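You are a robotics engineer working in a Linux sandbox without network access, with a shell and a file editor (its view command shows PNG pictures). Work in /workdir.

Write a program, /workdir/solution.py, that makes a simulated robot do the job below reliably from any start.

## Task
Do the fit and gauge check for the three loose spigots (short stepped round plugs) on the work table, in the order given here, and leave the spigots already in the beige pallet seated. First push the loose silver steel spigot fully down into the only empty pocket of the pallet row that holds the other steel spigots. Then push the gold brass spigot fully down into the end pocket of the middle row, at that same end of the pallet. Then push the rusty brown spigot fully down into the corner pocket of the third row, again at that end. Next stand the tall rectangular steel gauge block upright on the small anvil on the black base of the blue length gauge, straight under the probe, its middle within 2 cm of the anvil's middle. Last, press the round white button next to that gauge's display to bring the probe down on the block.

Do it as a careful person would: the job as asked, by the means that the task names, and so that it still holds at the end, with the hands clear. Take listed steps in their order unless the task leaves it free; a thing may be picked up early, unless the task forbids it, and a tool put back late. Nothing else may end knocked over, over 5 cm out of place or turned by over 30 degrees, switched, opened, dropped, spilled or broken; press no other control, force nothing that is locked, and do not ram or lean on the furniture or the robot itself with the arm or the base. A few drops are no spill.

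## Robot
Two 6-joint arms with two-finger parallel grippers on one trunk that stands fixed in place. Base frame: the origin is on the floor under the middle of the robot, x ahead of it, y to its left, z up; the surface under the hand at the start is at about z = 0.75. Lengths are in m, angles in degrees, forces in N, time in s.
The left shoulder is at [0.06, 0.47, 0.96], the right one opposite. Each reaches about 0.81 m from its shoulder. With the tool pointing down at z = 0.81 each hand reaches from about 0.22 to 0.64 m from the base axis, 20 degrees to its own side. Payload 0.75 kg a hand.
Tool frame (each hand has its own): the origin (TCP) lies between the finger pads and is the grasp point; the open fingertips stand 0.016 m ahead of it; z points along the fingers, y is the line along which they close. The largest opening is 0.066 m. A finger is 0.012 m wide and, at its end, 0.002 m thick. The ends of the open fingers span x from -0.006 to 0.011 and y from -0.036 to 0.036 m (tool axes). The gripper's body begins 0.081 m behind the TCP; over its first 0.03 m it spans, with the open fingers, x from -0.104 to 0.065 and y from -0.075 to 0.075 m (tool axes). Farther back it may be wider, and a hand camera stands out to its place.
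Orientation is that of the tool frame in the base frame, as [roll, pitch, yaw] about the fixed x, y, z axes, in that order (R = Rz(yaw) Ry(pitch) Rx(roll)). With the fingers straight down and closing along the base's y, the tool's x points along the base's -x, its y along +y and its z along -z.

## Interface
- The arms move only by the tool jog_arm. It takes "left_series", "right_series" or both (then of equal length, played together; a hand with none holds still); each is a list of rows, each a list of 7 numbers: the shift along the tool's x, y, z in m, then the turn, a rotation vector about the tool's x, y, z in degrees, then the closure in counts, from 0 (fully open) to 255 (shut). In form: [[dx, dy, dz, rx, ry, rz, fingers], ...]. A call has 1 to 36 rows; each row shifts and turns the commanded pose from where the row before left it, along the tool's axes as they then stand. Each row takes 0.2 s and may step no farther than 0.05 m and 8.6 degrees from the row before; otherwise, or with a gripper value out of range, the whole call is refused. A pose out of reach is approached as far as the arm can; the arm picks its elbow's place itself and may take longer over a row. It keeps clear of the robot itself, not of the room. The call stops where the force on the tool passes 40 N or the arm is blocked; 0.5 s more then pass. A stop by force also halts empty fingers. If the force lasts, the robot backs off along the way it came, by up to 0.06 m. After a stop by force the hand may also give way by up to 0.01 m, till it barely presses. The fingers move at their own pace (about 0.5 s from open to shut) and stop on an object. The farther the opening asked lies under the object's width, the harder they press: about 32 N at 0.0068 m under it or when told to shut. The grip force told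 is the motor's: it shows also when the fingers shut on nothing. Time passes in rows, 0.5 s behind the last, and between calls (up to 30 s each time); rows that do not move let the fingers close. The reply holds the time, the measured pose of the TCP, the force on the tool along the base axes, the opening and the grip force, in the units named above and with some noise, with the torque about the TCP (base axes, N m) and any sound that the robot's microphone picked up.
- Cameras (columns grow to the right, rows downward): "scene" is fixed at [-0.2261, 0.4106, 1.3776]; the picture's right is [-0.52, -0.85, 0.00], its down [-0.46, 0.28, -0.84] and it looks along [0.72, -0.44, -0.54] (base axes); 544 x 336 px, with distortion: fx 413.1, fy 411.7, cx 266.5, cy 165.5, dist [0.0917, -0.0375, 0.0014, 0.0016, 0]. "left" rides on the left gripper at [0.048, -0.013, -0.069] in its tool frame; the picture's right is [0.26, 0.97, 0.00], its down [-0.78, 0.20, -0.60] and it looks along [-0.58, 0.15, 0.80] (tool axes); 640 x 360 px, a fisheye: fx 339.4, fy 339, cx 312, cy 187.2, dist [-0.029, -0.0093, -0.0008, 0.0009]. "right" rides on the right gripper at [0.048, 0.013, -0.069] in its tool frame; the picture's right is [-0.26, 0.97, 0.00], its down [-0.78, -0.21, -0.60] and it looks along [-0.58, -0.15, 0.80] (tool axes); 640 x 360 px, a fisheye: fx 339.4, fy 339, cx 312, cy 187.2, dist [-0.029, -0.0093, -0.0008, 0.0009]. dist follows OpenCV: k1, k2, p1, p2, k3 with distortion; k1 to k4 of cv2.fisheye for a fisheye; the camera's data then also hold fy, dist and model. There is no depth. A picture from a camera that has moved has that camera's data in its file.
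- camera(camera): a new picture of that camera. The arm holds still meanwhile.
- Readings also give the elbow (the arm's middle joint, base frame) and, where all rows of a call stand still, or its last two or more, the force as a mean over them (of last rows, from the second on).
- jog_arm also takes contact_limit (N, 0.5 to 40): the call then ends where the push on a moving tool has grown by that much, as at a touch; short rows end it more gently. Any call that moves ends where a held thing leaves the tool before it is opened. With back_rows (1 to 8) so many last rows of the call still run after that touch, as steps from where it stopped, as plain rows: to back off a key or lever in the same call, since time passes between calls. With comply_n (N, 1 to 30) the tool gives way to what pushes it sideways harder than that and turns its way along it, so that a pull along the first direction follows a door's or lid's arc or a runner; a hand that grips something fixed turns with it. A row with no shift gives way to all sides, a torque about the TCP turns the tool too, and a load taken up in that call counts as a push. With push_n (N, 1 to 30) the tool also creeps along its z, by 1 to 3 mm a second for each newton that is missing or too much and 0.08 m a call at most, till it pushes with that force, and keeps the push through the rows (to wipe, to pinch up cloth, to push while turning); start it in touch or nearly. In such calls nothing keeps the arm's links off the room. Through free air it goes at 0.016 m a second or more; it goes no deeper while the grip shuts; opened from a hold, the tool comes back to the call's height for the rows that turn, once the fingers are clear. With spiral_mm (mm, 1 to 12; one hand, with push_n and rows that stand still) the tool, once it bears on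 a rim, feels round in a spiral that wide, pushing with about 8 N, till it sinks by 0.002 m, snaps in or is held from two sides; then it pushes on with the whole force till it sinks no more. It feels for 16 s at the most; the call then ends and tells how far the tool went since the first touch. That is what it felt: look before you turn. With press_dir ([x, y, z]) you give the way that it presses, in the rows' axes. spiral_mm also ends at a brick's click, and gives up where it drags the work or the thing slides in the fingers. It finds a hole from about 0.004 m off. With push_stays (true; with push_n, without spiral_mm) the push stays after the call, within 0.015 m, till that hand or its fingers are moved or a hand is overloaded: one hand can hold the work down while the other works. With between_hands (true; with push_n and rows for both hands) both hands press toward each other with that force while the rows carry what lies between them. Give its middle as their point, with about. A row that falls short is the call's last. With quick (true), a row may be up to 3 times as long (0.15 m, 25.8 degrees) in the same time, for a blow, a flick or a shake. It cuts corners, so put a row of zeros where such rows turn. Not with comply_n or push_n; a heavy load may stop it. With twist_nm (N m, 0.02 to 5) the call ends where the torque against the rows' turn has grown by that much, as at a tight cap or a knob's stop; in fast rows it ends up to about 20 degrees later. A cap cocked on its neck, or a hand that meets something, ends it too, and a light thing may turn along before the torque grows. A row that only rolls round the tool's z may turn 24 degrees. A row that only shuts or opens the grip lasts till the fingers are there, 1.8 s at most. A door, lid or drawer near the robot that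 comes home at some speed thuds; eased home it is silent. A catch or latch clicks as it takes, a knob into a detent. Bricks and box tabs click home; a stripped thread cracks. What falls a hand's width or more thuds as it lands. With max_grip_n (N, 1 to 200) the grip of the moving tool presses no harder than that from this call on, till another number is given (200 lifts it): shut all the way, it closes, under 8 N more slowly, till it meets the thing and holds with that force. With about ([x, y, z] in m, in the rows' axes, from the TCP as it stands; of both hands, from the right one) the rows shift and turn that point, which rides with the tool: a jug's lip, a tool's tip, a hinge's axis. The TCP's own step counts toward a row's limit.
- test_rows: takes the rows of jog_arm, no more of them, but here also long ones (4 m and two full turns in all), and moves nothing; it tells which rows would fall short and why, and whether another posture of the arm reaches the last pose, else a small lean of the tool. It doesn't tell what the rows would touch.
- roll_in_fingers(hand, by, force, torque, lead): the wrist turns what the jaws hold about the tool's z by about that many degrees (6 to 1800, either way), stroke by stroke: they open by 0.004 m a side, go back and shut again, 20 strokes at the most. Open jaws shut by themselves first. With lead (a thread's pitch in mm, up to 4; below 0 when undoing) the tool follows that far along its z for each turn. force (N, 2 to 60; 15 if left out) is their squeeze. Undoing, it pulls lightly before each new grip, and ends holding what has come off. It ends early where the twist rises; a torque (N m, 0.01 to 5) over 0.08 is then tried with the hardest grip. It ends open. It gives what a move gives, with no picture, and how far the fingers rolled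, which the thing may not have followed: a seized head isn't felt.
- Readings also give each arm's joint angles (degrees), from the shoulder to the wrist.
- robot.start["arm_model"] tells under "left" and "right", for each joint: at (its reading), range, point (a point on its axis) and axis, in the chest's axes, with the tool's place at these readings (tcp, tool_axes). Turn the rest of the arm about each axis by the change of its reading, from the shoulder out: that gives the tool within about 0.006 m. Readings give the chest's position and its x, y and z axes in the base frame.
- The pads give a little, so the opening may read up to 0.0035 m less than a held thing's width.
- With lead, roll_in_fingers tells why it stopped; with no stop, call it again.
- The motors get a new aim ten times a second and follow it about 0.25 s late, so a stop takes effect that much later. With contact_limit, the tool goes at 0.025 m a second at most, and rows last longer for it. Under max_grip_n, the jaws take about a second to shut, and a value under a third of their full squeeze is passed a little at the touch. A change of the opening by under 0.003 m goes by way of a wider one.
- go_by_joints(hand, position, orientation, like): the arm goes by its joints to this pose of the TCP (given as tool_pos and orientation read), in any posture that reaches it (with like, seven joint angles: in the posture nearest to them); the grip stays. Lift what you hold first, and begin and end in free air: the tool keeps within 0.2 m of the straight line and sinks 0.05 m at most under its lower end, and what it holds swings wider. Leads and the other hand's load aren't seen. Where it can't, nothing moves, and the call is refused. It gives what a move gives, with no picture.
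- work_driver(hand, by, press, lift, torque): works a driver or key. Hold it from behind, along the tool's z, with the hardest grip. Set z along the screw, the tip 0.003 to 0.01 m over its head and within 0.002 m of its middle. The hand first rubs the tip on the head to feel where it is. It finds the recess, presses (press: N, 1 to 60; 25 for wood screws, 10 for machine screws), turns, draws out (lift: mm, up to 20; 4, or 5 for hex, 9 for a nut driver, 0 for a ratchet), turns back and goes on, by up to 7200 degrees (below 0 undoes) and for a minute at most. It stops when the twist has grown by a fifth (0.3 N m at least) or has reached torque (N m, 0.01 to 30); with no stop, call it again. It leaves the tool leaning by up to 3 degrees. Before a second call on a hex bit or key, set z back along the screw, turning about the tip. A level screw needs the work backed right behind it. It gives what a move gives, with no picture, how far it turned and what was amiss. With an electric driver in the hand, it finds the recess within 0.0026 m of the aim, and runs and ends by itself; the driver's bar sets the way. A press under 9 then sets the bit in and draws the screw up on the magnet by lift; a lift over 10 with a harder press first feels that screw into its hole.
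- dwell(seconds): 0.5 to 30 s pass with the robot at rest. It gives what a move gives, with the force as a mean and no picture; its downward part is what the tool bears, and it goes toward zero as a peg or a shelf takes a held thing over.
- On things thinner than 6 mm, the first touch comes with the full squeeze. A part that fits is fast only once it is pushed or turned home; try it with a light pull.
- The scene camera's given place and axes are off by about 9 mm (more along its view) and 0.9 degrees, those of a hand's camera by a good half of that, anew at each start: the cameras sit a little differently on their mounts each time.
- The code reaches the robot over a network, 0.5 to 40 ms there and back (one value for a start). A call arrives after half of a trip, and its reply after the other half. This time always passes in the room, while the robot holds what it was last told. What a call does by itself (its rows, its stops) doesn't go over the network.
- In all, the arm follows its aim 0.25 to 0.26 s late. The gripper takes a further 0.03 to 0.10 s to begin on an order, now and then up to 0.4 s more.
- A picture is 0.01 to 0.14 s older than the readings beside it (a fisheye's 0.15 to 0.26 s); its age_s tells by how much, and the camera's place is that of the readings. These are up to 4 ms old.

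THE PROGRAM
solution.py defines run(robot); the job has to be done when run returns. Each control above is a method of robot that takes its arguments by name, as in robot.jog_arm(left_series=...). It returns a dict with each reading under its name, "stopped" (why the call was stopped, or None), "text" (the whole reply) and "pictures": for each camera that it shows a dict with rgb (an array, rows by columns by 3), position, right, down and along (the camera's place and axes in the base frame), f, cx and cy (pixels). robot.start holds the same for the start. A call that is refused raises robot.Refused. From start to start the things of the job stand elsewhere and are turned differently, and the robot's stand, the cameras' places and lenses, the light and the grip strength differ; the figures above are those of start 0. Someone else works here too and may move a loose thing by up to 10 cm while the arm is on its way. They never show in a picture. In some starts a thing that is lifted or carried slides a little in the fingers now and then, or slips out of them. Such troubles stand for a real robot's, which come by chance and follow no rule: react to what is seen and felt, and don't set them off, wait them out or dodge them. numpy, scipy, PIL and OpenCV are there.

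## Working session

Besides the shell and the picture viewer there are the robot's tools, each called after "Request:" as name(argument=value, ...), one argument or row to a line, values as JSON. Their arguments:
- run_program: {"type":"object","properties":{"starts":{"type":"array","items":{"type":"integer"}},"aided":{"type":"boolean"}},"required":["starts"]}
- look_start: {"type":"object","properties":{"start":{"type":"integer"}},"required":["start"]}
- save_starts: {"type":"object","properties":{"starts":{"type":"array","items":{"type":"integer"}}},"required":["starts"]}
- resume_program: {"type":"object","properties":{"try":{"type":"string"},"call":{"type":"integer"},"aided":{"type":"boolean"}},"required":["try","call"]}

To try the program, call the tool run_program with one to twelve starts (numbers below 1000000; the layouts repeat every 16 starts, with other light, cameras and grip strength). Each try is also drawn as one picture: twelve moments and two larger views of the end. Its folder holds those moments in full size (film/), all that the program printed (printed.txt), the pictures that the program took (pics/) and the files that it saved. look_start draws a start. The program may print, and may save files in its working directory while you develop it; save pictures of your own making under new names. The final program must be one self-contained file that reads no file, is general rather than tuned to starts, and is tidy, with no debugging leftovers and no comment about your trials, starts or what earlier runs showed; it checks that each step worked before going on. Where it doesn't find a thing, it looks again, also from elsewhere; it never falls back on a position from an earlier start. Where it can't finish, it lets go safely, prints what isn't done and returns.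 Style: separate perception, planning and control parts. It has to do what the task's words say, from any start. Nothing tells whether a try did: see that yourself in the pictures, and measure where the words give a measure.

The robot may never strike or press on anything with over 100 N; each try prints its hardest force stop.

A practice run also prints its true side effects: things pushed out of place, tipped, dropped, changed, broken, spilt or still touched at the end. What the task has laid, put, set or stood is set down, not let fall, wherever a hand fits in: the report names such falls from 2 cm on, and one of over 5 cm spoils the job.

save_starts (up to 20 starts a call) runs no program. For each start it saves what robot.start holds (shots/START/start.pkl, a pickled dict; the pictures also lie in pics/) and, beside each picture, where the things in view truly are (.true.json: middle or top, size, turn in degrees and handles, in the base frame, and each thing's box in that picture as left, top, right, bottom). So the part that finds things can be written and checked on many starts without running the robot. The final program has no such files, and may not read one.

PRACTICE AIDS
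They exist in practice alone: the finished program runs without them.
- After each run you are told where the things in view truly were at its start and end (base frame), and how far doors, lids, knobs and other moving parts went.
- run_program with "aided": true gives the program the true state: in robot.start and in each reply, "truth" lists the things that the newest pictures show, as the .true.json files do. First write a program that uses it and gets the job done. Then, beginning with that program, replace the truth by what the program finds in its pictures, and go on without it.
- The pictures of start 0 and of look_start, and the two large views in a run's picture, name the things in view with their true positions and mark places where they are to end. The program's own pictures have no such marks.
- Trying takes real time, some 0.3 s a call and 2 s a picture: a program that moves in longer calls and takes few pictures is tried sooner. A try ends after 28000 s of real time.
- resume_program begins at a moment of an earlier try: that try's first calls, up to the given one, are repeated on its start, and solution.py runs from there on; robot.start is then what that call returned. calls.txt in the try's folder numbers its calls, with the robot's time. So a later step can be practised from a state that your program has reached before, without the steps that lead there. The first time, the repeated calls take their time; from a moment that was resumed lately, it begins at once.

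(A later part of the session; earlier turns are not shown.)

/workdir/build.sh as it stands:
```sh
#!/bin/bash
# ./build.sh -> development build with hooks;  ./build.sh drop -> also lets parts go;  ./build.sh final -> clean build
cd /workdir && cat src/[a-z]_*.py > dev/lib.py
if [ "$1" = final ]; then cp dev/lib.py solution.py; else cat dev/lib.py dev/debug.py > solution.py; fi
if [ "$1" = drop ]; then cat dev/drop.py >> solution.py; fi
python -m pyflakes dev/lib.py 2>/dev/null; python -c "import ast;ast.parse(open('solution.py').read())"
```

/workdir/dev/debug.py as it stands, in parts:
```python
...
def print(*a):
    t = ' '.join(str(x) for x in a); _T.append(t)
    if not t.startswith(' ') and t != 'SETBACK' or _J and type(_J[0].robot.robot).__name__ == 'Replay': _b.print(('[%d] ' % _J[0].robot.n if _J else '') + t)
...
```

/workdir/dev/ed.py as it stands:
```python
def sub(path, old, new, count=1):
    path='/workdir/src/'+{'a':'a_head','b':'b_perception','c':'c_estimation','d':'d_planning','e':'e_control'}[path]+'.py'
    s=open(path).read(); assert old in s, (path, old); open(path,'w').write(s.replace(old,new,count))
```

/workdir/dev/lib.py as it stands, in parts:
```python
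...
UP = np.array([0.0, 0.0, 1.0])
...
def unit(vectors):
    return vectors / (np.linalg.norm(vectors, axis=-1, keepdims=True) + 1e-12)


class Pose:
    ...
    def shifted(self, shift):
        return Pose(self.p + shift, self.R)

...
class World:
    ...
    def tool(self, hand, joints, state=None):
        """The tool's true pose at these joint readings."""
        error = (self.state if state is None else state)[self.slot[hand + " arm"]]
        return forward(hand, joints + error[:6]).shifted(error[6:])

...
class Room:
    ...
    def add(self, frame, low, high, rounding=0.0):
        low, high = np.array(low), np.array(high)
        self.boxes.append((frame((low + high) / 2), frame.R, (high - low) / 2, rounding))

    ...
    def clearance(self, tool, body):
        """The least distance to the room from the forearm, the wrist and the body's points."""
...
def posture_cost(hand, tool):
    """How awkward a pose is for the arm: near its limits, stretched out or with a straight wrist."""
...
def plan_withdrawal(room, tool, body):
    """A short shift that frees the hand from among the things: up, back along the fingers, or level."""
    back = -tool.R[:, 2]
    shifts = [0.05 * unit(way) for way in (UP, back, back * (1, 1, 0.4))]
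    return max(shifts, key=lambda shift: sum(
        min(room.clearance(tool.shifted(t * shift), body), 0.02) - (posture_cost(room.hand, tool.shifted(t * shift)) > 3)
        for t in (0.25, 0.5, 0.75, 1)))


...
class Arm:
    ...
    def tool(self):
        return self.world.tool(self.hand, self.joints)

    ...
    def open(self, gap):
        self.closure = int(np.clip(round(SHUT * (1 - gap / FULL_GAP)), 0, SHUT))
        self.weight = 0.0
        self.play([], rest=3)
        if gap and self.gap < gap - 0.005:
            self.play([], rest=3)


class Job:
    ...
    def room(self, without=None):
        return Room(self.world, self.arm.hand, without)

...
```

```bash
cd /workdir && cat src/b_perception.py
```

```text
# ======================================================================================
# Perception
# ======================================================================================
# An outline is an array with one row for each edge point: its place (3), its tangent (3)
# and its polarity: +1 where the side left of the tangent is the brighter one, -1 where
# it is the darker one, 0 where either may be.

Fit = namedtuple("Fit", "pose cov score seen")


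def line_edge(a, b, step, polarity=0):
    a, b = np.array(a, float), np.array(b, float)
    count = max(2, round(np.linalg.norm(b - a) / step))
    along = (np.arange(count)[:, None] + 0.5) / count
    return np.c_[a + along * (b - a), np.tile(unit(b - a), (count, 1)), np.full(count, polarity)]


def circle_edge(centre, radius, count, polarity=0):
    angle = np.arange(count) * 2 * np.pi / count
    c, s, zero = np.cos(angle), np.sin(angle), np.zeros(count)
    return np.c_[centre + radius * np.c_[c, s, zero], -s, c, zero, zero + polarity]


def rectangle_edge(centre, half, z, step, polarity=0, corner=0.0):
    """The straight parts of a level rectangle with rounded corners, anticlockwise."""
    a, b, c = half[0], half[1], corner
    sides = [(a, c - b, a, b - c), (a - c, b, c - a, b), (-a, b - c, -a, c - b), (c - a, -b, a - c, -b)]
    x, y = centre
    return np.vstack([line_edge((x + s[0], y + s[1], z), (x + s[2], y + s[3], z), step, polarity)
                      for s in sides])


def pallet_edges():
    edges = [rectangle_edge((0, 0), PALLET_HALF, PALLET_TOP, 0.007, 1, 0.004)]
    for pocket in itertools.product(POCKET_ROWS, POCKET_COLUMNS):
        edges.append(rectangle_edge(pocket, (POCKET_HALF,) * 2, PALLET_TOP, 0.005, -1, 0.005))
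    edges = np.vstack(edges)
    to_column = np.abs(edges[:, 1, None] - POCKET_COLUMNS).min(1)
    return edges[(edges[:, 0] < POCKET_ROWS[2] + 0.02) | (to_column > 0.016)]


PALLET_EDGES = pallet_edges()
GAUGE_EDGES = np.vstack([rectangle_edge(DISPLAY_CENTRE, DISPLAY_HALF, PANEL_TOP, 0.003, 1, 0.001),
                         circle_edge(BUTTON, BUTTON_RADIUS, 28, 1)])


def pallet_outline(eye):
    return PALLET_EDGES


def gauge_outline(eye):
    return GAUGE_EDGES


def spigot_outline(eye):
    """The edges of a spigot that an eye, given in the spigot's frame, can see."""
    distance, bearing = np.hypot(eye[0], eye[1]), np.arctan2(eye[1], eye[0])

    def rim(radius, z, count, open_to_eye):
        edge = circle_edge(z * UP, radius, count)
        return edge if open_to_eye else edge[edge[:, :2] @ eye[:2] > 1.1 * radius ** 2]

    flange = rim(FLANGE_RADIUS, FLANGE_HEIGHT, 36, eye[2] > FLANGE_HEIGHT)
    if eye[2] > FLANGE_HEIGHT:
        reach = min(1.0, (SPIGOT_HEIGHT - FLANGE_HEIGHT) / (eye[2] - FLANGE_HEIGHT))
        sight = flange[:, :2] + np.linspace(0, reach, 8)[:, None, None] * (eye[:2] - flange[:, :2])
        flange = flange[np.linalg.norm(sight, axis=2).min(0) > BOSS_RADIUS + 0.001]
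    edges = [rim(TOP_RADIUS, SPIGOT_HEIGHT, 36, eye[2] > SPIGOT_HEIGHT), flange,
             rim(FLANGE_RADIUS, 0.0, 24, eye[2] < 0)]
    if distance > 2 * BOSS_RADIUS:
        for side in (-1, 1):
            foot = turn_z(bearing + side * np.arccos(BOSS_RADIUS / distance))[:, 0] * BOSS_RADIUS
            edges.append(line_edge(foot + 0.008 * UP, foot + 0.028 * UP, 0.004))
    edges = np.vstack(edges)
    if eye[2] < 0:
        sight = edges[:, :2] + (eye[:2] - edges[:, :2]) * edges[:, 2:3] / (edges[:, 2:3] - eye[2])
        edges = edges[np.linalg.norm(sight, axis=1) > FLANGE_RADIUS - 1e-6]
    return edges


def sheen_outline(eye):
    """The streaks of light that run along the side of a shiny spigot."""
    feet = [turn_z(np.arctan2(eye[1], eye[0]) + angle * DEG)[:, 0] * BOSS_RADIUS for angle in range(-60, 61, 15)]
    return np.vstack([line_edge(foot + 0.01 * UP, foot + 0.027 * UP, 0.004) for foot in feet])


def block_outline(eye):
    """The edges of the gauge block that an eye, given in the block's frame, can see."""
    half = BLOCK_SIZE / 2
    middle = half[2] * UP
    edges = []
    for axis, signs in itertools.product(range(3), itertools.product((-1, 1), repeat=2)):
        others = [k for k in range(3) if k != axis]
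        if any(sign * (eye - middle)[k] > half[k] + 0.004 for k, sign in zip(others, signs)):
            centre, along = middle.copy(), np.eye(3)[axis] * (half[axis] - 0.002)
            centre[others] += half[others] * signs
            edges.append(line_edge(centre - along, centre + along, 0.005 if axis == 2 else 0.003))
    if eye[2] > BLOCK_SIZE[2] + 0.02:
        edges.append(rectangle_edge((0, 0), LABEL_HALF, BLOCK_SIZE[2], 0.003, 0, 0.0005))
    return np.vstack(edges)


def outline_of(name):
    return block_outline if name == BLOCK else spigot_outline


def finger_point(gap, side, across, outer, back):
    """A point of a finger in the tool frame: `back` behind its tip, on the camera's side
    (across 1) or the far one (across -1), on its inner (outer 0) or outer face (outer 1)."""
    x = across * (0.0049 + (0.197 if across > 0 else 0.371) * back)
    y = gap / 2 + (0.0021 + 0.446 * back if outer else 0.105 * back - 0.0002)
    return FINGERTIP + [x, side * y, -back]


def finger_edges(gap):
    """The fingers' silhouette as the hand's camera sees it, in the tool frame."""
    edges = []
    for side in (-1, 1):
        for a, b, step in (((1, 1, 0.028), (1, 1, 0.002), 0.002), ((0.7, 0, 0), (-0.7, 0, 0), 0.0007),
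                           ((-1, 0, 0.002), (-1, 0, 0.040), 0.002)):
            edges.append(line_edge(finger_point(gap, side, *a), finger_point(gap, side, *b), step, -side))
    return np.vstack(edges)


def edge_field(image):
    """For each pixel the direction of the brightness gradient (2) and the doubled direction of
    the colour gradient (2), as vectors that shrink to nothing where the edge is faint."""
    level = image.mean(2, keepdims=True) + 40
    gx, gy = (cv2.Sobel(image, cv2.CV_32F, *order) / (8 * level) for order in ((1, 0), (0, 1)))
    faint = 0.022 ** 2
    bx, by = gx.mean(2), gy.mean(2)
    signed = np.sqrt(bx * bx + by * by + faint)
    xx, yy, xy = (gx * gx).mean(2), (gy * gy).mean(2), (gx * gy).mean(2)
    unsigned = xx + yy + faint
    return np.dstack([bx / signed, by / signed, (xx - yy) / unsigned, 2 * xy / unsigned])


def expected_field(normals, polarity):
    """What edge_field holds on perfect edges with these normals."""
    x, y = normals.T
    free = polarity == 0
    return np.c_[x * polarity, y * polarity, (x * x - y * y) * free, 2 * x * y * free]


def sample(image, uv):
    grid = np.asarray(uv, np.float32).reshape(-1, uv.shape[-2], 2)
    values = cv2.remap(image, grid, None, cv2.INTER_LINEAR, borderMode=cv2.BORDER_REPLICATE)
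    return values.reshape(uv.shape[:-1] + image.shape[2:])


class View:
    """A picture with its lens, its camera's pose and a mask of the pixels that show the room."""

    def __init__(self, picture):
        self.rgb = cv2.GaussianBlur(np.asarray(picture["rgb"], np.float32), (0, 0), 0.7)
        self.field = edge_field(self.rgb)
        u, _, vt = np.linalg.svd(np.array([picture[k] for k in ("right", "down", "along")], float).T)
        self.pose = Pose(picture["position"], u @ vt)
        self.focal = np.array([picture["f"], picture.get("fy", picture["f"])], float)
        self.centre = np.array([picture["cx"], picture["cy"]], float)
        self.dist = np.r_[picture.get("dist", []), np.zeros(5)]
        self.fisheye = picture.get("model") == "fisheye"
        self.free = np.zeros(self.rgb.shape[:2], np.float32)
        self.free[3:-3, 3:-3] = 1

    def pixels(self, points):
        """Pixels of points that are given in the camera's frame."""
        k, xy, z = self.dist, points[..., :2], points[..., 2:]
        off_axis = np.linalg.norm(xy, axis=-1, keepdims=True) + 1e-12
        angle = np.arctan2(off_axis, z)
        if self.fisheye:
            a2 = np.minimum(angle, 1.4) ** 2
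            flat = xy / off_axis * angle * (1 + a2 * (k[0] + a2 * (k[1] + a2 * (k[2] + a2 * k[3]))))
        else:
            flat = xy / off_axis * np.tan(np.minimum(angle, 1.4))
            r2 = np.minimum((flat ** 2).sum(-1, keepdims=True), 1.5)
            skew = k[[3, 2]]
            flat = flat * (1 + r2 * (k[0] + r2 * (k[1] + r2 * k[4])) + 2 * (flat @ skew)[..., None]) + r2 * skew
        return flat * self.focal + self.centre

    def project(self, points):
        return self.pixels(self.pose.local(points))

    def scale(self, point):
        """Pixels per metre at a point."""
        return self.focal[0] / np.linalg.norm(point - self.pose.p)

    def shows(self, points):
        return sample(self.free, self.project(np.atleast_2d(points))) > 0.99

    def hide(self, points, margin):
        """Masks the convex hull of these points."""
        hull = cv2.convexHull(np.round(np.clip(self.project(points), -2000, 2000)).astype(np.int32))
        cv2.fillConvexPoly(self.free, hull, 0)
        cv2.polylines(self.free, [hull], True, 0, 2 * margin + 1)

    def hide_fingers(self, tool, gap):
        for side in (-1, 1):
            for backs in ((0, 0.015, 0.032), (0.032, 0.045, 0.06, 0.075)):
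                corners = itertools.product((-1, 1), (0, 1), backs)
                self.hide(tool([finger_point(gap, side, *corner) for corner in corners]), 5)

    def edge_pixels(self, pose, edges):
        """Pixels and picture normals (left of the tangent) of an outline at a pose."""
        uv = self.project(pose(edges[:, :3]))
        tangent = unit(self.project(pose(edges[:, :3] + 1e-4 * edges[:, 3:6])) - uv)
        return uv, np.c_[tangent[:, 1], -tangent[:, 0]]

    def plan(self, z, corner, shape, cell):
        """The picture laid onto the level plane at z, and its mask: columns run along x."""
        x, y = np.meshgrid(*((np.arange(2 * n) - 0.5) * cell / 2 + c for n, c in zip(shape, corner)))
        uv = self.project(np.dstack([x, y, np.full_like(x, z)]))
        image, free = (cv2.resize(sample(layer, uv), tuple(shape), interpolation=cv2.INTER_AREA)
                       for layer in (self.rgb, self.free))
        return image, cv2.erode((free > 0.99).astype(np.float32), np.ones((3, 3)))


def nearest_edges(view, uv, normals, polarity, reach):
    """For each point the offset along its normal to the likeliest edge, and whether it has one."""
    steps = np.arange(-reach - 1.5, reach + 1.6, 0.5)
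    track = uv[:, None] + steps[None, :, None] * normals[:, None]
    profile = sample(view.rgb, track)
    rise = profile[:, 4:] - profile[:, :-4]
    rise = np.where(polarity[:, None] == 0, np.sqrt((rise ** 2).mean(2)), polarity[:, None] * rise.mean(2))
    grey = profile.mean(2)
    contrast = np.maximum(rise, 0) / (grey[:, 2:-2] + 40)
    before, here, after = rise[:, :-2], rise[:, 1:-1], rise[:, 2:]
    offsets, contrast = steps[3:-3], contrast[:, 1:-1]
    usable = (here >= before) & (here > after) & (sample(view.free, track[:, 3:-3]) > 0.99)
    merit = usable * contrast / (contrast + 0.1) * np.exp(-0.5 * (offsets / reach) ** 2)
    best = np.arange(len(uv)), merit.argmax(1)
    bend = np.minimum(before[best] - 2 * here[best] + after[best], -1e-6)
    return offsets[best[1]] + 0.25 * (before[best] - after[best]) / bend, usable[best] & (contrast[best] > 0.025)


def edge_matches(view, outline, pose):
    """For each point of an outline how well the picture's edges follow it (1 at best, 0 if it is
    hidden), its normal in the picture, and whether it is in view."""
    edges = outline(pose.local(view.pose.p))
    uv, normals = view.edge_pixels(pose, edges)
    shown = sample(view.free, uv) > 0.99
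    return (sample(view.field, uv) * expected_field(normals, edges[:, 6])).sum(1) * shown, normals, shown


def agreement(view, outline, pose):
    """The mean match of an outline, and the share of it in view."""
    matches, _, shown = edge_matches(view, outline, pose)
    return float(matches.sum() / max(shown.sum(), 12)), float(shown.mean())


def weakest(matches, normals):
    """The mean match in the direction in which it is least, which a straight edge alone can't raise."""
    x, y = np.linalg.solve(np.linalg.cholesky(normals.T @ normals + 0.1 * np.eye(2)), normals.T)
    return (matches @ (x * x + y * y) - np.hypot(matches @ (x * x - y * y), matches @ (2 * x * y))) / 2


def fit_outline(view, outline, guess, cov, reaches):
    """Pulls an outline onto the picture's edges, searching ever fewer pixels away from it."""
    prior, pose = np.linalg.inv(cov), guess
    for reach in reaches:
        edges = outline(pose.local(view.pose.p))
        uv, normals = view.edge_pixels(pose, edges)
        offsets, found = nearest_edges(view, uv, normals, edges[:, 6], reach)
        found &= sample(view.free, uv) > 0.99
        target = (uv * normals).sum(1) + offsets
        noise = max(0.4, reach / 4)
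        for _ in range(4):
            points = pose(edges[:, :3])
            nudged = points + 1e-5 * np.vstack([np.zeros(3), pose.R.T])[:, None]
            across = (view.project(nudged) * normals).sum(2)
            slope = (across[1:] - across[0]).T / 1e-5
            jacobian = np.c_[slope, np.cross(edges[:, :3], slope)]
            error = target - across[0]
            weighted = jacobian.T * found / (noise * (1 + (error / noise) ** 2 / 2)) ** 2
            information = weighted @ jacobian + prior
            pose = pose.stepped(np.linalg.solve(information, weighted @ error + prior @ pose.step_to(guess)))
    return Fit(pose, np.linalg.inv(information), *agreement(view, outline, pose))


def search(view, edges, area, cell, yaws, count):
    """Poses within an area (two corners) at which level edges best match the view from above."""
    pad = int(np.linalg.norm(edges[:, :2], axis=1).max() / cell) + 2
    shape = np.ceil((np.array(area[1]) - area[0]) / cell).astype(int) + 2 * pad + 1
    image, free = view.plan(TABLE_Z + edges[:, 2].mean(), np.array(area[0]) - pad * cell, shape, cell)
    field = cv2.GaussianBlur(edge_field(cv2.GaussianBlur(image, (0, 0), 0.6)) * free[..., None], (0, 0), 0.6)
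    scores = []
    for yaw in yaws:
        turn = turn_z(yaw).T
        column, row = np.round((edges[:, :3] @ turn)[:, :2] / cell).astype(int).T + pad
        pattern = np.zeros((2 * pad + 1, 2 * pad + 1, 4), np.float32)
        np.add.at(pattern, (row, column), expected_field(np.cross(UP, edges[:, 3:6] @ turn)[:, :2], edges[:, 6]))
        scores.append(cv2.matchTemplate(field, pattern, cv2.TM_CCORR) / len(edges))
    best, which = np.max(scores, 0), np.argmax(scores, 0)
    rows, columns = np.nonzero((best == cv2.dilate(best, np.ones((7, 7)))) & (best > 0.06))
    order = np.argsort(-best[rows, columns])[:count]
    return [Pose.standing(area[0][0] + c * cell, area[0][1] + r * cell, yaws[which[r, c]])
            for r, c in zip(rows[order], columns[order])]


def around(point, radius):
    return np.asarray(point[:2]) - radius, np.asarray(point[:2]) + radius


def best_of(fits, least_score):
    good = [fit for fit in fits if fit.score >= least_score]
    return max(good, key=lambda fit: fit.score * np.sqrt(fit.seen), default=None)


def locate_pallet(view, area, yaws):
    """The pallet's best fit in an area, or None."""
    fits = [fit_outline(view, pallet_outline, guess, spread(0.01, 0.02, 0.08, 0.05), (12, 8, 5, 3, 2, 2))
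            for guess in search(view, PALLET_EDGES, area, 0.004, yaws, 5)]
    return best_of([fit for fit in fits if fit.seen > 0.2], 0.8 if view.fisheye else 0.55)


def colour_at(view, points):
    """The median colour at those of these points that the view shows."""
    shown = view.shows(points)
    if shown.sum() < 3:
        return np.ones(3)
    return np.median(sample(view.rgb, view.project(points[shown])), 0) + 1


def blueness(view, gauge):
    """How much bluer the gauge's panel is than its white button."""
    panel = colour_at(view, gauge(rectangle_edge((BUTTON[0], 0.002), (0.021, 0.054), PANEL_TOP, 0.005)[:, :3]))
    button = colour_at(view, gauge(circle_edge(BUTTON, 0.004, 8)[:, :3]))
    return np.log(panel[2] / panel[0]) - np.log(button[2] / button[0])


def locate_gauge(view, area, yaws):
    """The gauge's best fit in an area, or None."""
    middle = Pose(BUTTON * [1, 0, 0])
    edges = np.c_[middle.local(GAUGE_EDGES[:, :3]), GAUGE_EDGES[:, 3:]]
    guesses = [pose * middle.inverse() for pose in search(view, edges, area, 0.0025, yaws, 12)]
    fits = [fit_outline(view, gauge_outline, guess, spread(0.005, 0.01, 0.02, 0.05), (6, 4, 3, 2, 2))
            for guess in guesses if blueness(view, guess) > 0.05]
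    return best_of([fit for fit in fits if fit.seen > 0.7], 0.8)


SPIGOT_TOP_EDGES = circle_edge(SPIGOT_HEIGHT * UP, TOP_RADIUS, 48)
BLOCK_TOP_EDGES = np.vstack([rectangle_edge((0, 0), BLOCK_SIZE / 2, BLOCK_SIZE[2], 0.002, 0, 0.001),
                             rectangle_edge((0, 0), LABEL_HALF, BLOCK_SIZE[2], 0.003)])


def strict_score(view, name, pose):
    """A score for a part in any pose that the straight edges of other things don't reach."""
    matches, normals, shown = edge_matches(view, outline_of(name), pose)
    sheen = agreement(view, sheen_outline, pose)[0] if name != BLOCK and np.sin(pose.lean) > 0.8 else 0
    return weakest(matches[shown], normals[shown]) + 0.4 * max(sheen, 0)


def fit_part(view, name, guess, doubt=0.003, height_doubt=0.0005):
    """Fits a part near the guess. One that stands on either end is kept so."""
    reaches = np.clip(view.scale(guess.p) * doubt * np.array([1, 0.7, 0.5, 0.3, 0.2]), 1.5, 20)
    twist_doubt = 0.1 if name == BLOCK else 0.001
    if np.sin(guess.lean) < 0.03:
        return fit_outline(view, outline_of(name), guess, spread(doubt, height_doubt, 0.003, twist_doubt), reaches)
    fit = fit_outline(view, outline_of(name), guess, spread(2 * doubt, 2 * doubt, 0.15, twist_doubt), reaches)
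    return fit._replace(score=strict_score(view, name, fit.pose))


def sweep(view, name, poses, radius, step):
    """Shifts each of a part's poses, which lie close together, level to where its outline matches
    the picture best. Returns pairs of a score and a pose."""
    centre, steps = middle_of(name, poses[0]), np.arange(-radius, radius + step / 2, step)
    shifts = np.array(list(itertools.product(steps, steps, [0.0])))
    offsets = view.project(centre + shifts) - view.project(centre)
    field = cv2.GaussianBlur(view.field * view.free[..., None], (0, 0), 0.4 * step * view.scale(centre))
    matches = []
    for pose in poses:
        edges = outline_of(name)(pose.local(view.pose.p))
        uv, normals = view.edge_pixels(pose, edges)
        samples = sample(field, uv + offsets[:, None])
        scores = weakest(np.einsum("sek,ek->se", samples, expected_field(normals, edges[:, 6])), normals)
        matches.append((scores.max(), pose.shifted(shifts[scores.argmax()])))
    return matches


def strongest(matches, count):
    return [pose for _, pose in sorted(matches, key=lambda match: -match[0])[:count]]


def refit(view, name, guess):
    """The best fit of a part within about a centimetre of the guess. A lying block's label may
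    show that its top is the other end."""
    twists = np.arange(-12, 13, 4) * DEG if name == BLOCK else [0.0]
    matches = sweep(view, name, [guess * Pose(R=turn_z(twist)) for twist in twists], 0.012, 0.0015)
    fit = best_of([fit_part(view, name, pose, 0.003, 0.003) for pose in [guess] + strongest(matches, 2)], -1)
    if name == BLOCK and guess.lies:
        other_end = fit_part(view, name, fit.pose * Pose(BLOCK_SIZE[2] * UP, turn_y(np.pi)), 0.002)
        return other_end if other_end.score > fit.score + 0.06 else fit
    return fit


def spigot_kind(view, pose):
    """Names a spigot by the tint of its most coloured parts; most of the picture counts as grey."""
    body = pose(np.vstack([circle_edge(z * UP, r, 16)[:, :3] for z, r in
                           ((0.03, 0.006), (0.03, 0.012), (0.02, 0.013), (0.012, 0.013), (0.004, 0.018))]))
    pixels = view.rgb[::6, ::6][view.free[::6, ::6] > 0.5] + 5
    colours = sample(view.rgb, view.project(body)) / np.median(pixels / pixels.mean(1, keepdims=True), 0)
    excess = (colours[:, :2] - colours[:, 2:]) / (colours.mean(1, keepdims=True) + 40)
    excess *= view.shows(body)[:, None]
    red, green = excess[excess[:, 0] >= np.percentile(excess[:, 0], 65)].mean(0)
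    return SPIGOTS[0 if red < 0.18 else 1 if green > 0.49 * red else 2]


def locate_parts(view, area, is_open):
    """The upright parts in an area, by name. is_open tells where loose parts can stand."""
    fits = []
    for name, edges, yaws in ((SPIGOTS[0], SPIGOT_TOP_EDGES, [0.0]),
                              (BLOCK, BLOCK_TOP_EDGES, np.arange(0, 180, 6) * DEG)):
        guesses = [guess for guess in search(view, edges, area, 0.0015, yaws, 80) if is_open(guess.p)]
        fits += [(name, fit_part(view, name, guess)) for guess in guesses[:8]]
    parts, taken = {}, []
    for name, fit in sorted(fits, key=lambda entry: -entry[1].score):
        if fit.score < 0.4 or fit.seen < 0.6 or any(apart(fit.pose.p, p) < 0.03 for p in taken):
            continue
        taken.append(fit.pose.p)
        name = name if name == BLOCK else spigot_kind(view, fit.pose)
        if fit.score > (0.4 if name == SPIGOTS[2] else 0.5):
            parts.setdefault(name, fit)
    return parts


def fallen_poses(name, on_table):
    """The ways in which a dropped part may rest on the origin: on the flat table, or on a fixture."""
    if name == BLOCK:
        turns = [turn_z(yaw * DEG) for yaw in range(0, 180, 10)]
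        turns += [turn_z(yaw * DEG) @ turn_y(lean * DEG) @ turn_z(side * DEG) for yaw in range(0, 360, 10)
                  for lean in ((90,) if on_table else (15, 90)) for side in (0, 90)]
    else:
        leans = [0, LYING_LEAN, np.pi] + [lean * DEG for lean in (15, 30, 45, 60, 75, 88) if not on_table]
        turns = [turn_z(yaw) @ turn_y(lean) for lean in leans
                 for yaw in np.linspace(0, 2 * np.pi, 1 + int(30 * np.sin(lean)), endpoint=False)]
    return [resting(name, turn, np.zeros(3)) for turn in turns]


def support(views, name, pose):
    """The mean strict score of a part in the views that show it; it counts less if they are few."""
    fits = [(view, fit_part(view, name, pose, 0.0015, 0.0015)) for view in views if view.shows(pose.p).all()]
    scores = [strict_score(view, name, fit.pose) for view, fit in fits if fit.seen > 0.7]
    return sum(scores) / (len(scores) + 1)


def locate_fallen(views, name, spots, is_vacant):
    """The fit of a part that rests in any way within 2 cm of one of these spots, or None. It is
    sought in the last of the views, and the others have to bear it out."""
    view, poses, matches, fits = views[-1], {flat: fallen_poses(name, flat) for flat in (False, True)}, [], []
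    for spot in spots:
        if view.shows(spot).all():
            found = sweep(view, name, [pose.shifted(spot) for pose in poses[spot[2] <= TABLE_Z]], 0.02, 0.0025)
            found = [match for match in found if is_vacant(middle_of(name, match[1]))]
            matches += sorted(found, key=lambda match: -match[0])[:8]
    for guess in strongest(matches, 40):
        fit = fit_part(view, name, fit_part(view, name, guess, 0.003, 0.006).pose, 0.002, 0.003)
        if (fit.seen > 0.7 and abs(fit.pose.lean - guess.lean) < 12 * DEG and abs(fit.pose.p[2] - guess.p[2]) < 0.012
                and (name == BLOCK or spigot_kind(view, fit.pose) == name)):
            fits.append(fit._replace(score=support(views, name, fit.pose)))
    return best_of(fits, 0.32)


def pocket_evidence(view, pocket):
    """About 1 if a pocket shows the outline and the tint of a steel spigot, about 0.2 if it is
    empty; None if the view doesn't show it well."""
    if unit(view.pose.p - pocket.p)[2] < 0.55 or agreement(view, spigot_outline, pocket)[1] < 0.8:
        return None
    body = np.vstack([circle_edge(z * UP, r, 12)[:, :3] for z, r in
                      ((0.03, 0.005), (0.03, 0.01), (0.02, 0.008), (0.01, 0.008))])
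    rim = rectangle_edge((0, 0), (0.029, 0.029), POCKET_DEPTH, 0.006)[:, :3]
    contrast = np.log(colour_at(view, pocket(body)) / colour_at(view, pocket(rim)))
    return fit_part(view, SPIGOTS[0], pocket, 0.002).score + 6 * abs(contrast[2] - contrast[0])


def shows_length(view, gauge):
    """Whether the display's second digit differs from the zeros on either side of it; None if
    the digits can't be made out."""
    y, x = np.meshgrid(np.arange(0.031, 0.005, -0.0004), np.arange(0.0076, -0.0077, -0.0004))
    points = gauge(np.dstack([x + DISPLAY_CENTRE[0], y + DISPLAY_CENTRE[1], np.full_like(x, PANEL_TOP)]))
    if not view.shows(points.reshape(-1, 3)).all():
        return None
    digits = sample(view.rgb, view.project(points)).mean(2)
    likeness = cv2.matchTemplate(digits, digits[5:-5, 42:58], cv2.TM_CCOEFF_NORMED).max(0)
    first, second = likeness[5:12].max(), likeness[22:29].max()
    return None if first < 0.8 else bool(second < first - 0.1)


def is_bare(view, point, radius=0.035):
    """Whether the view shows nothing but plain table around a point."""
    image, free = view.plan(TABLE_Z, point[:2] - radius, (28, 28), radius / 14)
    usual = np.median(image, (0, 1))
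    return bool(free.mean() > 0.97 and np.abs(image - usual).max() < 0.25 * (usual.mean() + 40))


def fit_held(view, name, tool, grip):
    """Fits a part in the fingers, where it may have slid down or swung about the pads."""
    grip = clamped(name, grip)
    pads = Pose(tool(PAD), tool.R)
    part = pads.inverse() * tool * grip
    lever = np.block([[part.R.T, part.R.T @ np.cross(np.eye(3), part.p).T], [np.zeros((3, 3)), part.R.T]])
    cov = lever @ np.diag(np.square([0.003, 0.0007, 0.003, 0.02, 0.1, 0.02])) @ lever.T
    best = None
    for swing, slide in itertools.product((0, -0.25, 0.25, -0.5, 0.5), (0, 0.005, 0.01)):
        guess = (pads * Pose(R=turn_y(swing)) * part).shifted(-slide * UP)
        fit = fit_outline(view, outline_of(name), guess, cov, (12, 8, 5, 3, 2, 2))
        if best is None or fit.score > best.score + 0.03:
            best = fit
        if best.score > 0.7:
            break
    return best


def locate_fingers(view, tool, gap):
    edges = finger_edges(gap)
    return best_of([fit_outline(view, lambda eye: edges, tool.stepped(np.r_[shift, 0, 0, 0, 0]),
                                spread(0.005, 0.006, 0.01, 0.01), (30, 20, 14, 9, 6, 4, 3, 2))
                    for shift in ((0, 0), (0.005, 0), (-0.005, 0), (0, 0.005), (0, -0.005))], 0.8)
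```

```bash
cd /workdir && ./build.sh && awk 'length>120{print FILENAME": "FNR": "length}' src/*.py; python - <<'E'
import ast,re,collections
s=open('/workdir/dev/lib.py').read()
t=ast.parse(s)
names=set()
for n in ast.walk(t):
    if isinstance(n,(ast.FunctionDef,ast.ClassDef)): names.add(n.name)
for n in t.body:
    if isinstance(n,ast.Assign):
        for x in n.targets:
            if isinstance(x,ast.Name): names.add(x.id)
for n in sorted(names):
    c=len(re.findall(r'\b'+n+r'\b',s))
    if c<2: print('unused',n)
E
cat dev/ed.py; ls runs | tail -20
```

```text
src/d_planning.py: 196: 121
unused __call__
unused __mul__
def sub(path, old, new, count=1):
    path='/workdir/src/'+{'a':'a_head','b':'b_perception','c':'c_estimation','d':'d_planning','e':'e_control'}[path]+'.py'
    s=open(path).read(); assert old in s, (path, old); open(path,'w').write(s.replace(old,new,count))
012_start0
012_start10
012_start13
012_start2
013_start10
013_start19
013_start2
013_start28
014_start18
014_start24
014_start26
014_start30
015_start33
015_start35
015_start38
015_start40
015_start44
015_start45
015_start46
015_start47
```

```bash
cd /workdir/dev && python - <<'E'
from ed import sub
sub('d','''    back = -tool.R[:, 2]
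    shifts = [0.05 * unit(way) for way in (UP, back, back * (1, 1, 0.4))]
    return max(shifts, key=lambda shift: sum(
        min(room.clearance(tool.shifted(t * shift), body), 0.02) - (posture_cost(room.hand, tool.shifted(t * shift)) > 3)
        for t in (0.25, 0.5, 0.75, 1)))
''','''    def freedom(shift):
        poses = [tool.shifted(share * shift) for share in (0.25, 0.5, 0.75, 1)]
        return sum(min(room.clearance(pose, body), 0.02) - (posture_cost(room.hand, pose) > 3) for pose in poses)

    back = -tool.R[:, 2]
    return max((0.05 * unit(way) for way in (UP, back, back * (1, 1, 0.4))), key=freedom)
''')
E
cd /workdir && ./build.sh && awk 'length>120{print FILENAME": "FNR": "length}' src/*.py; cp -r src src_v4
```

```text
(no output)
```

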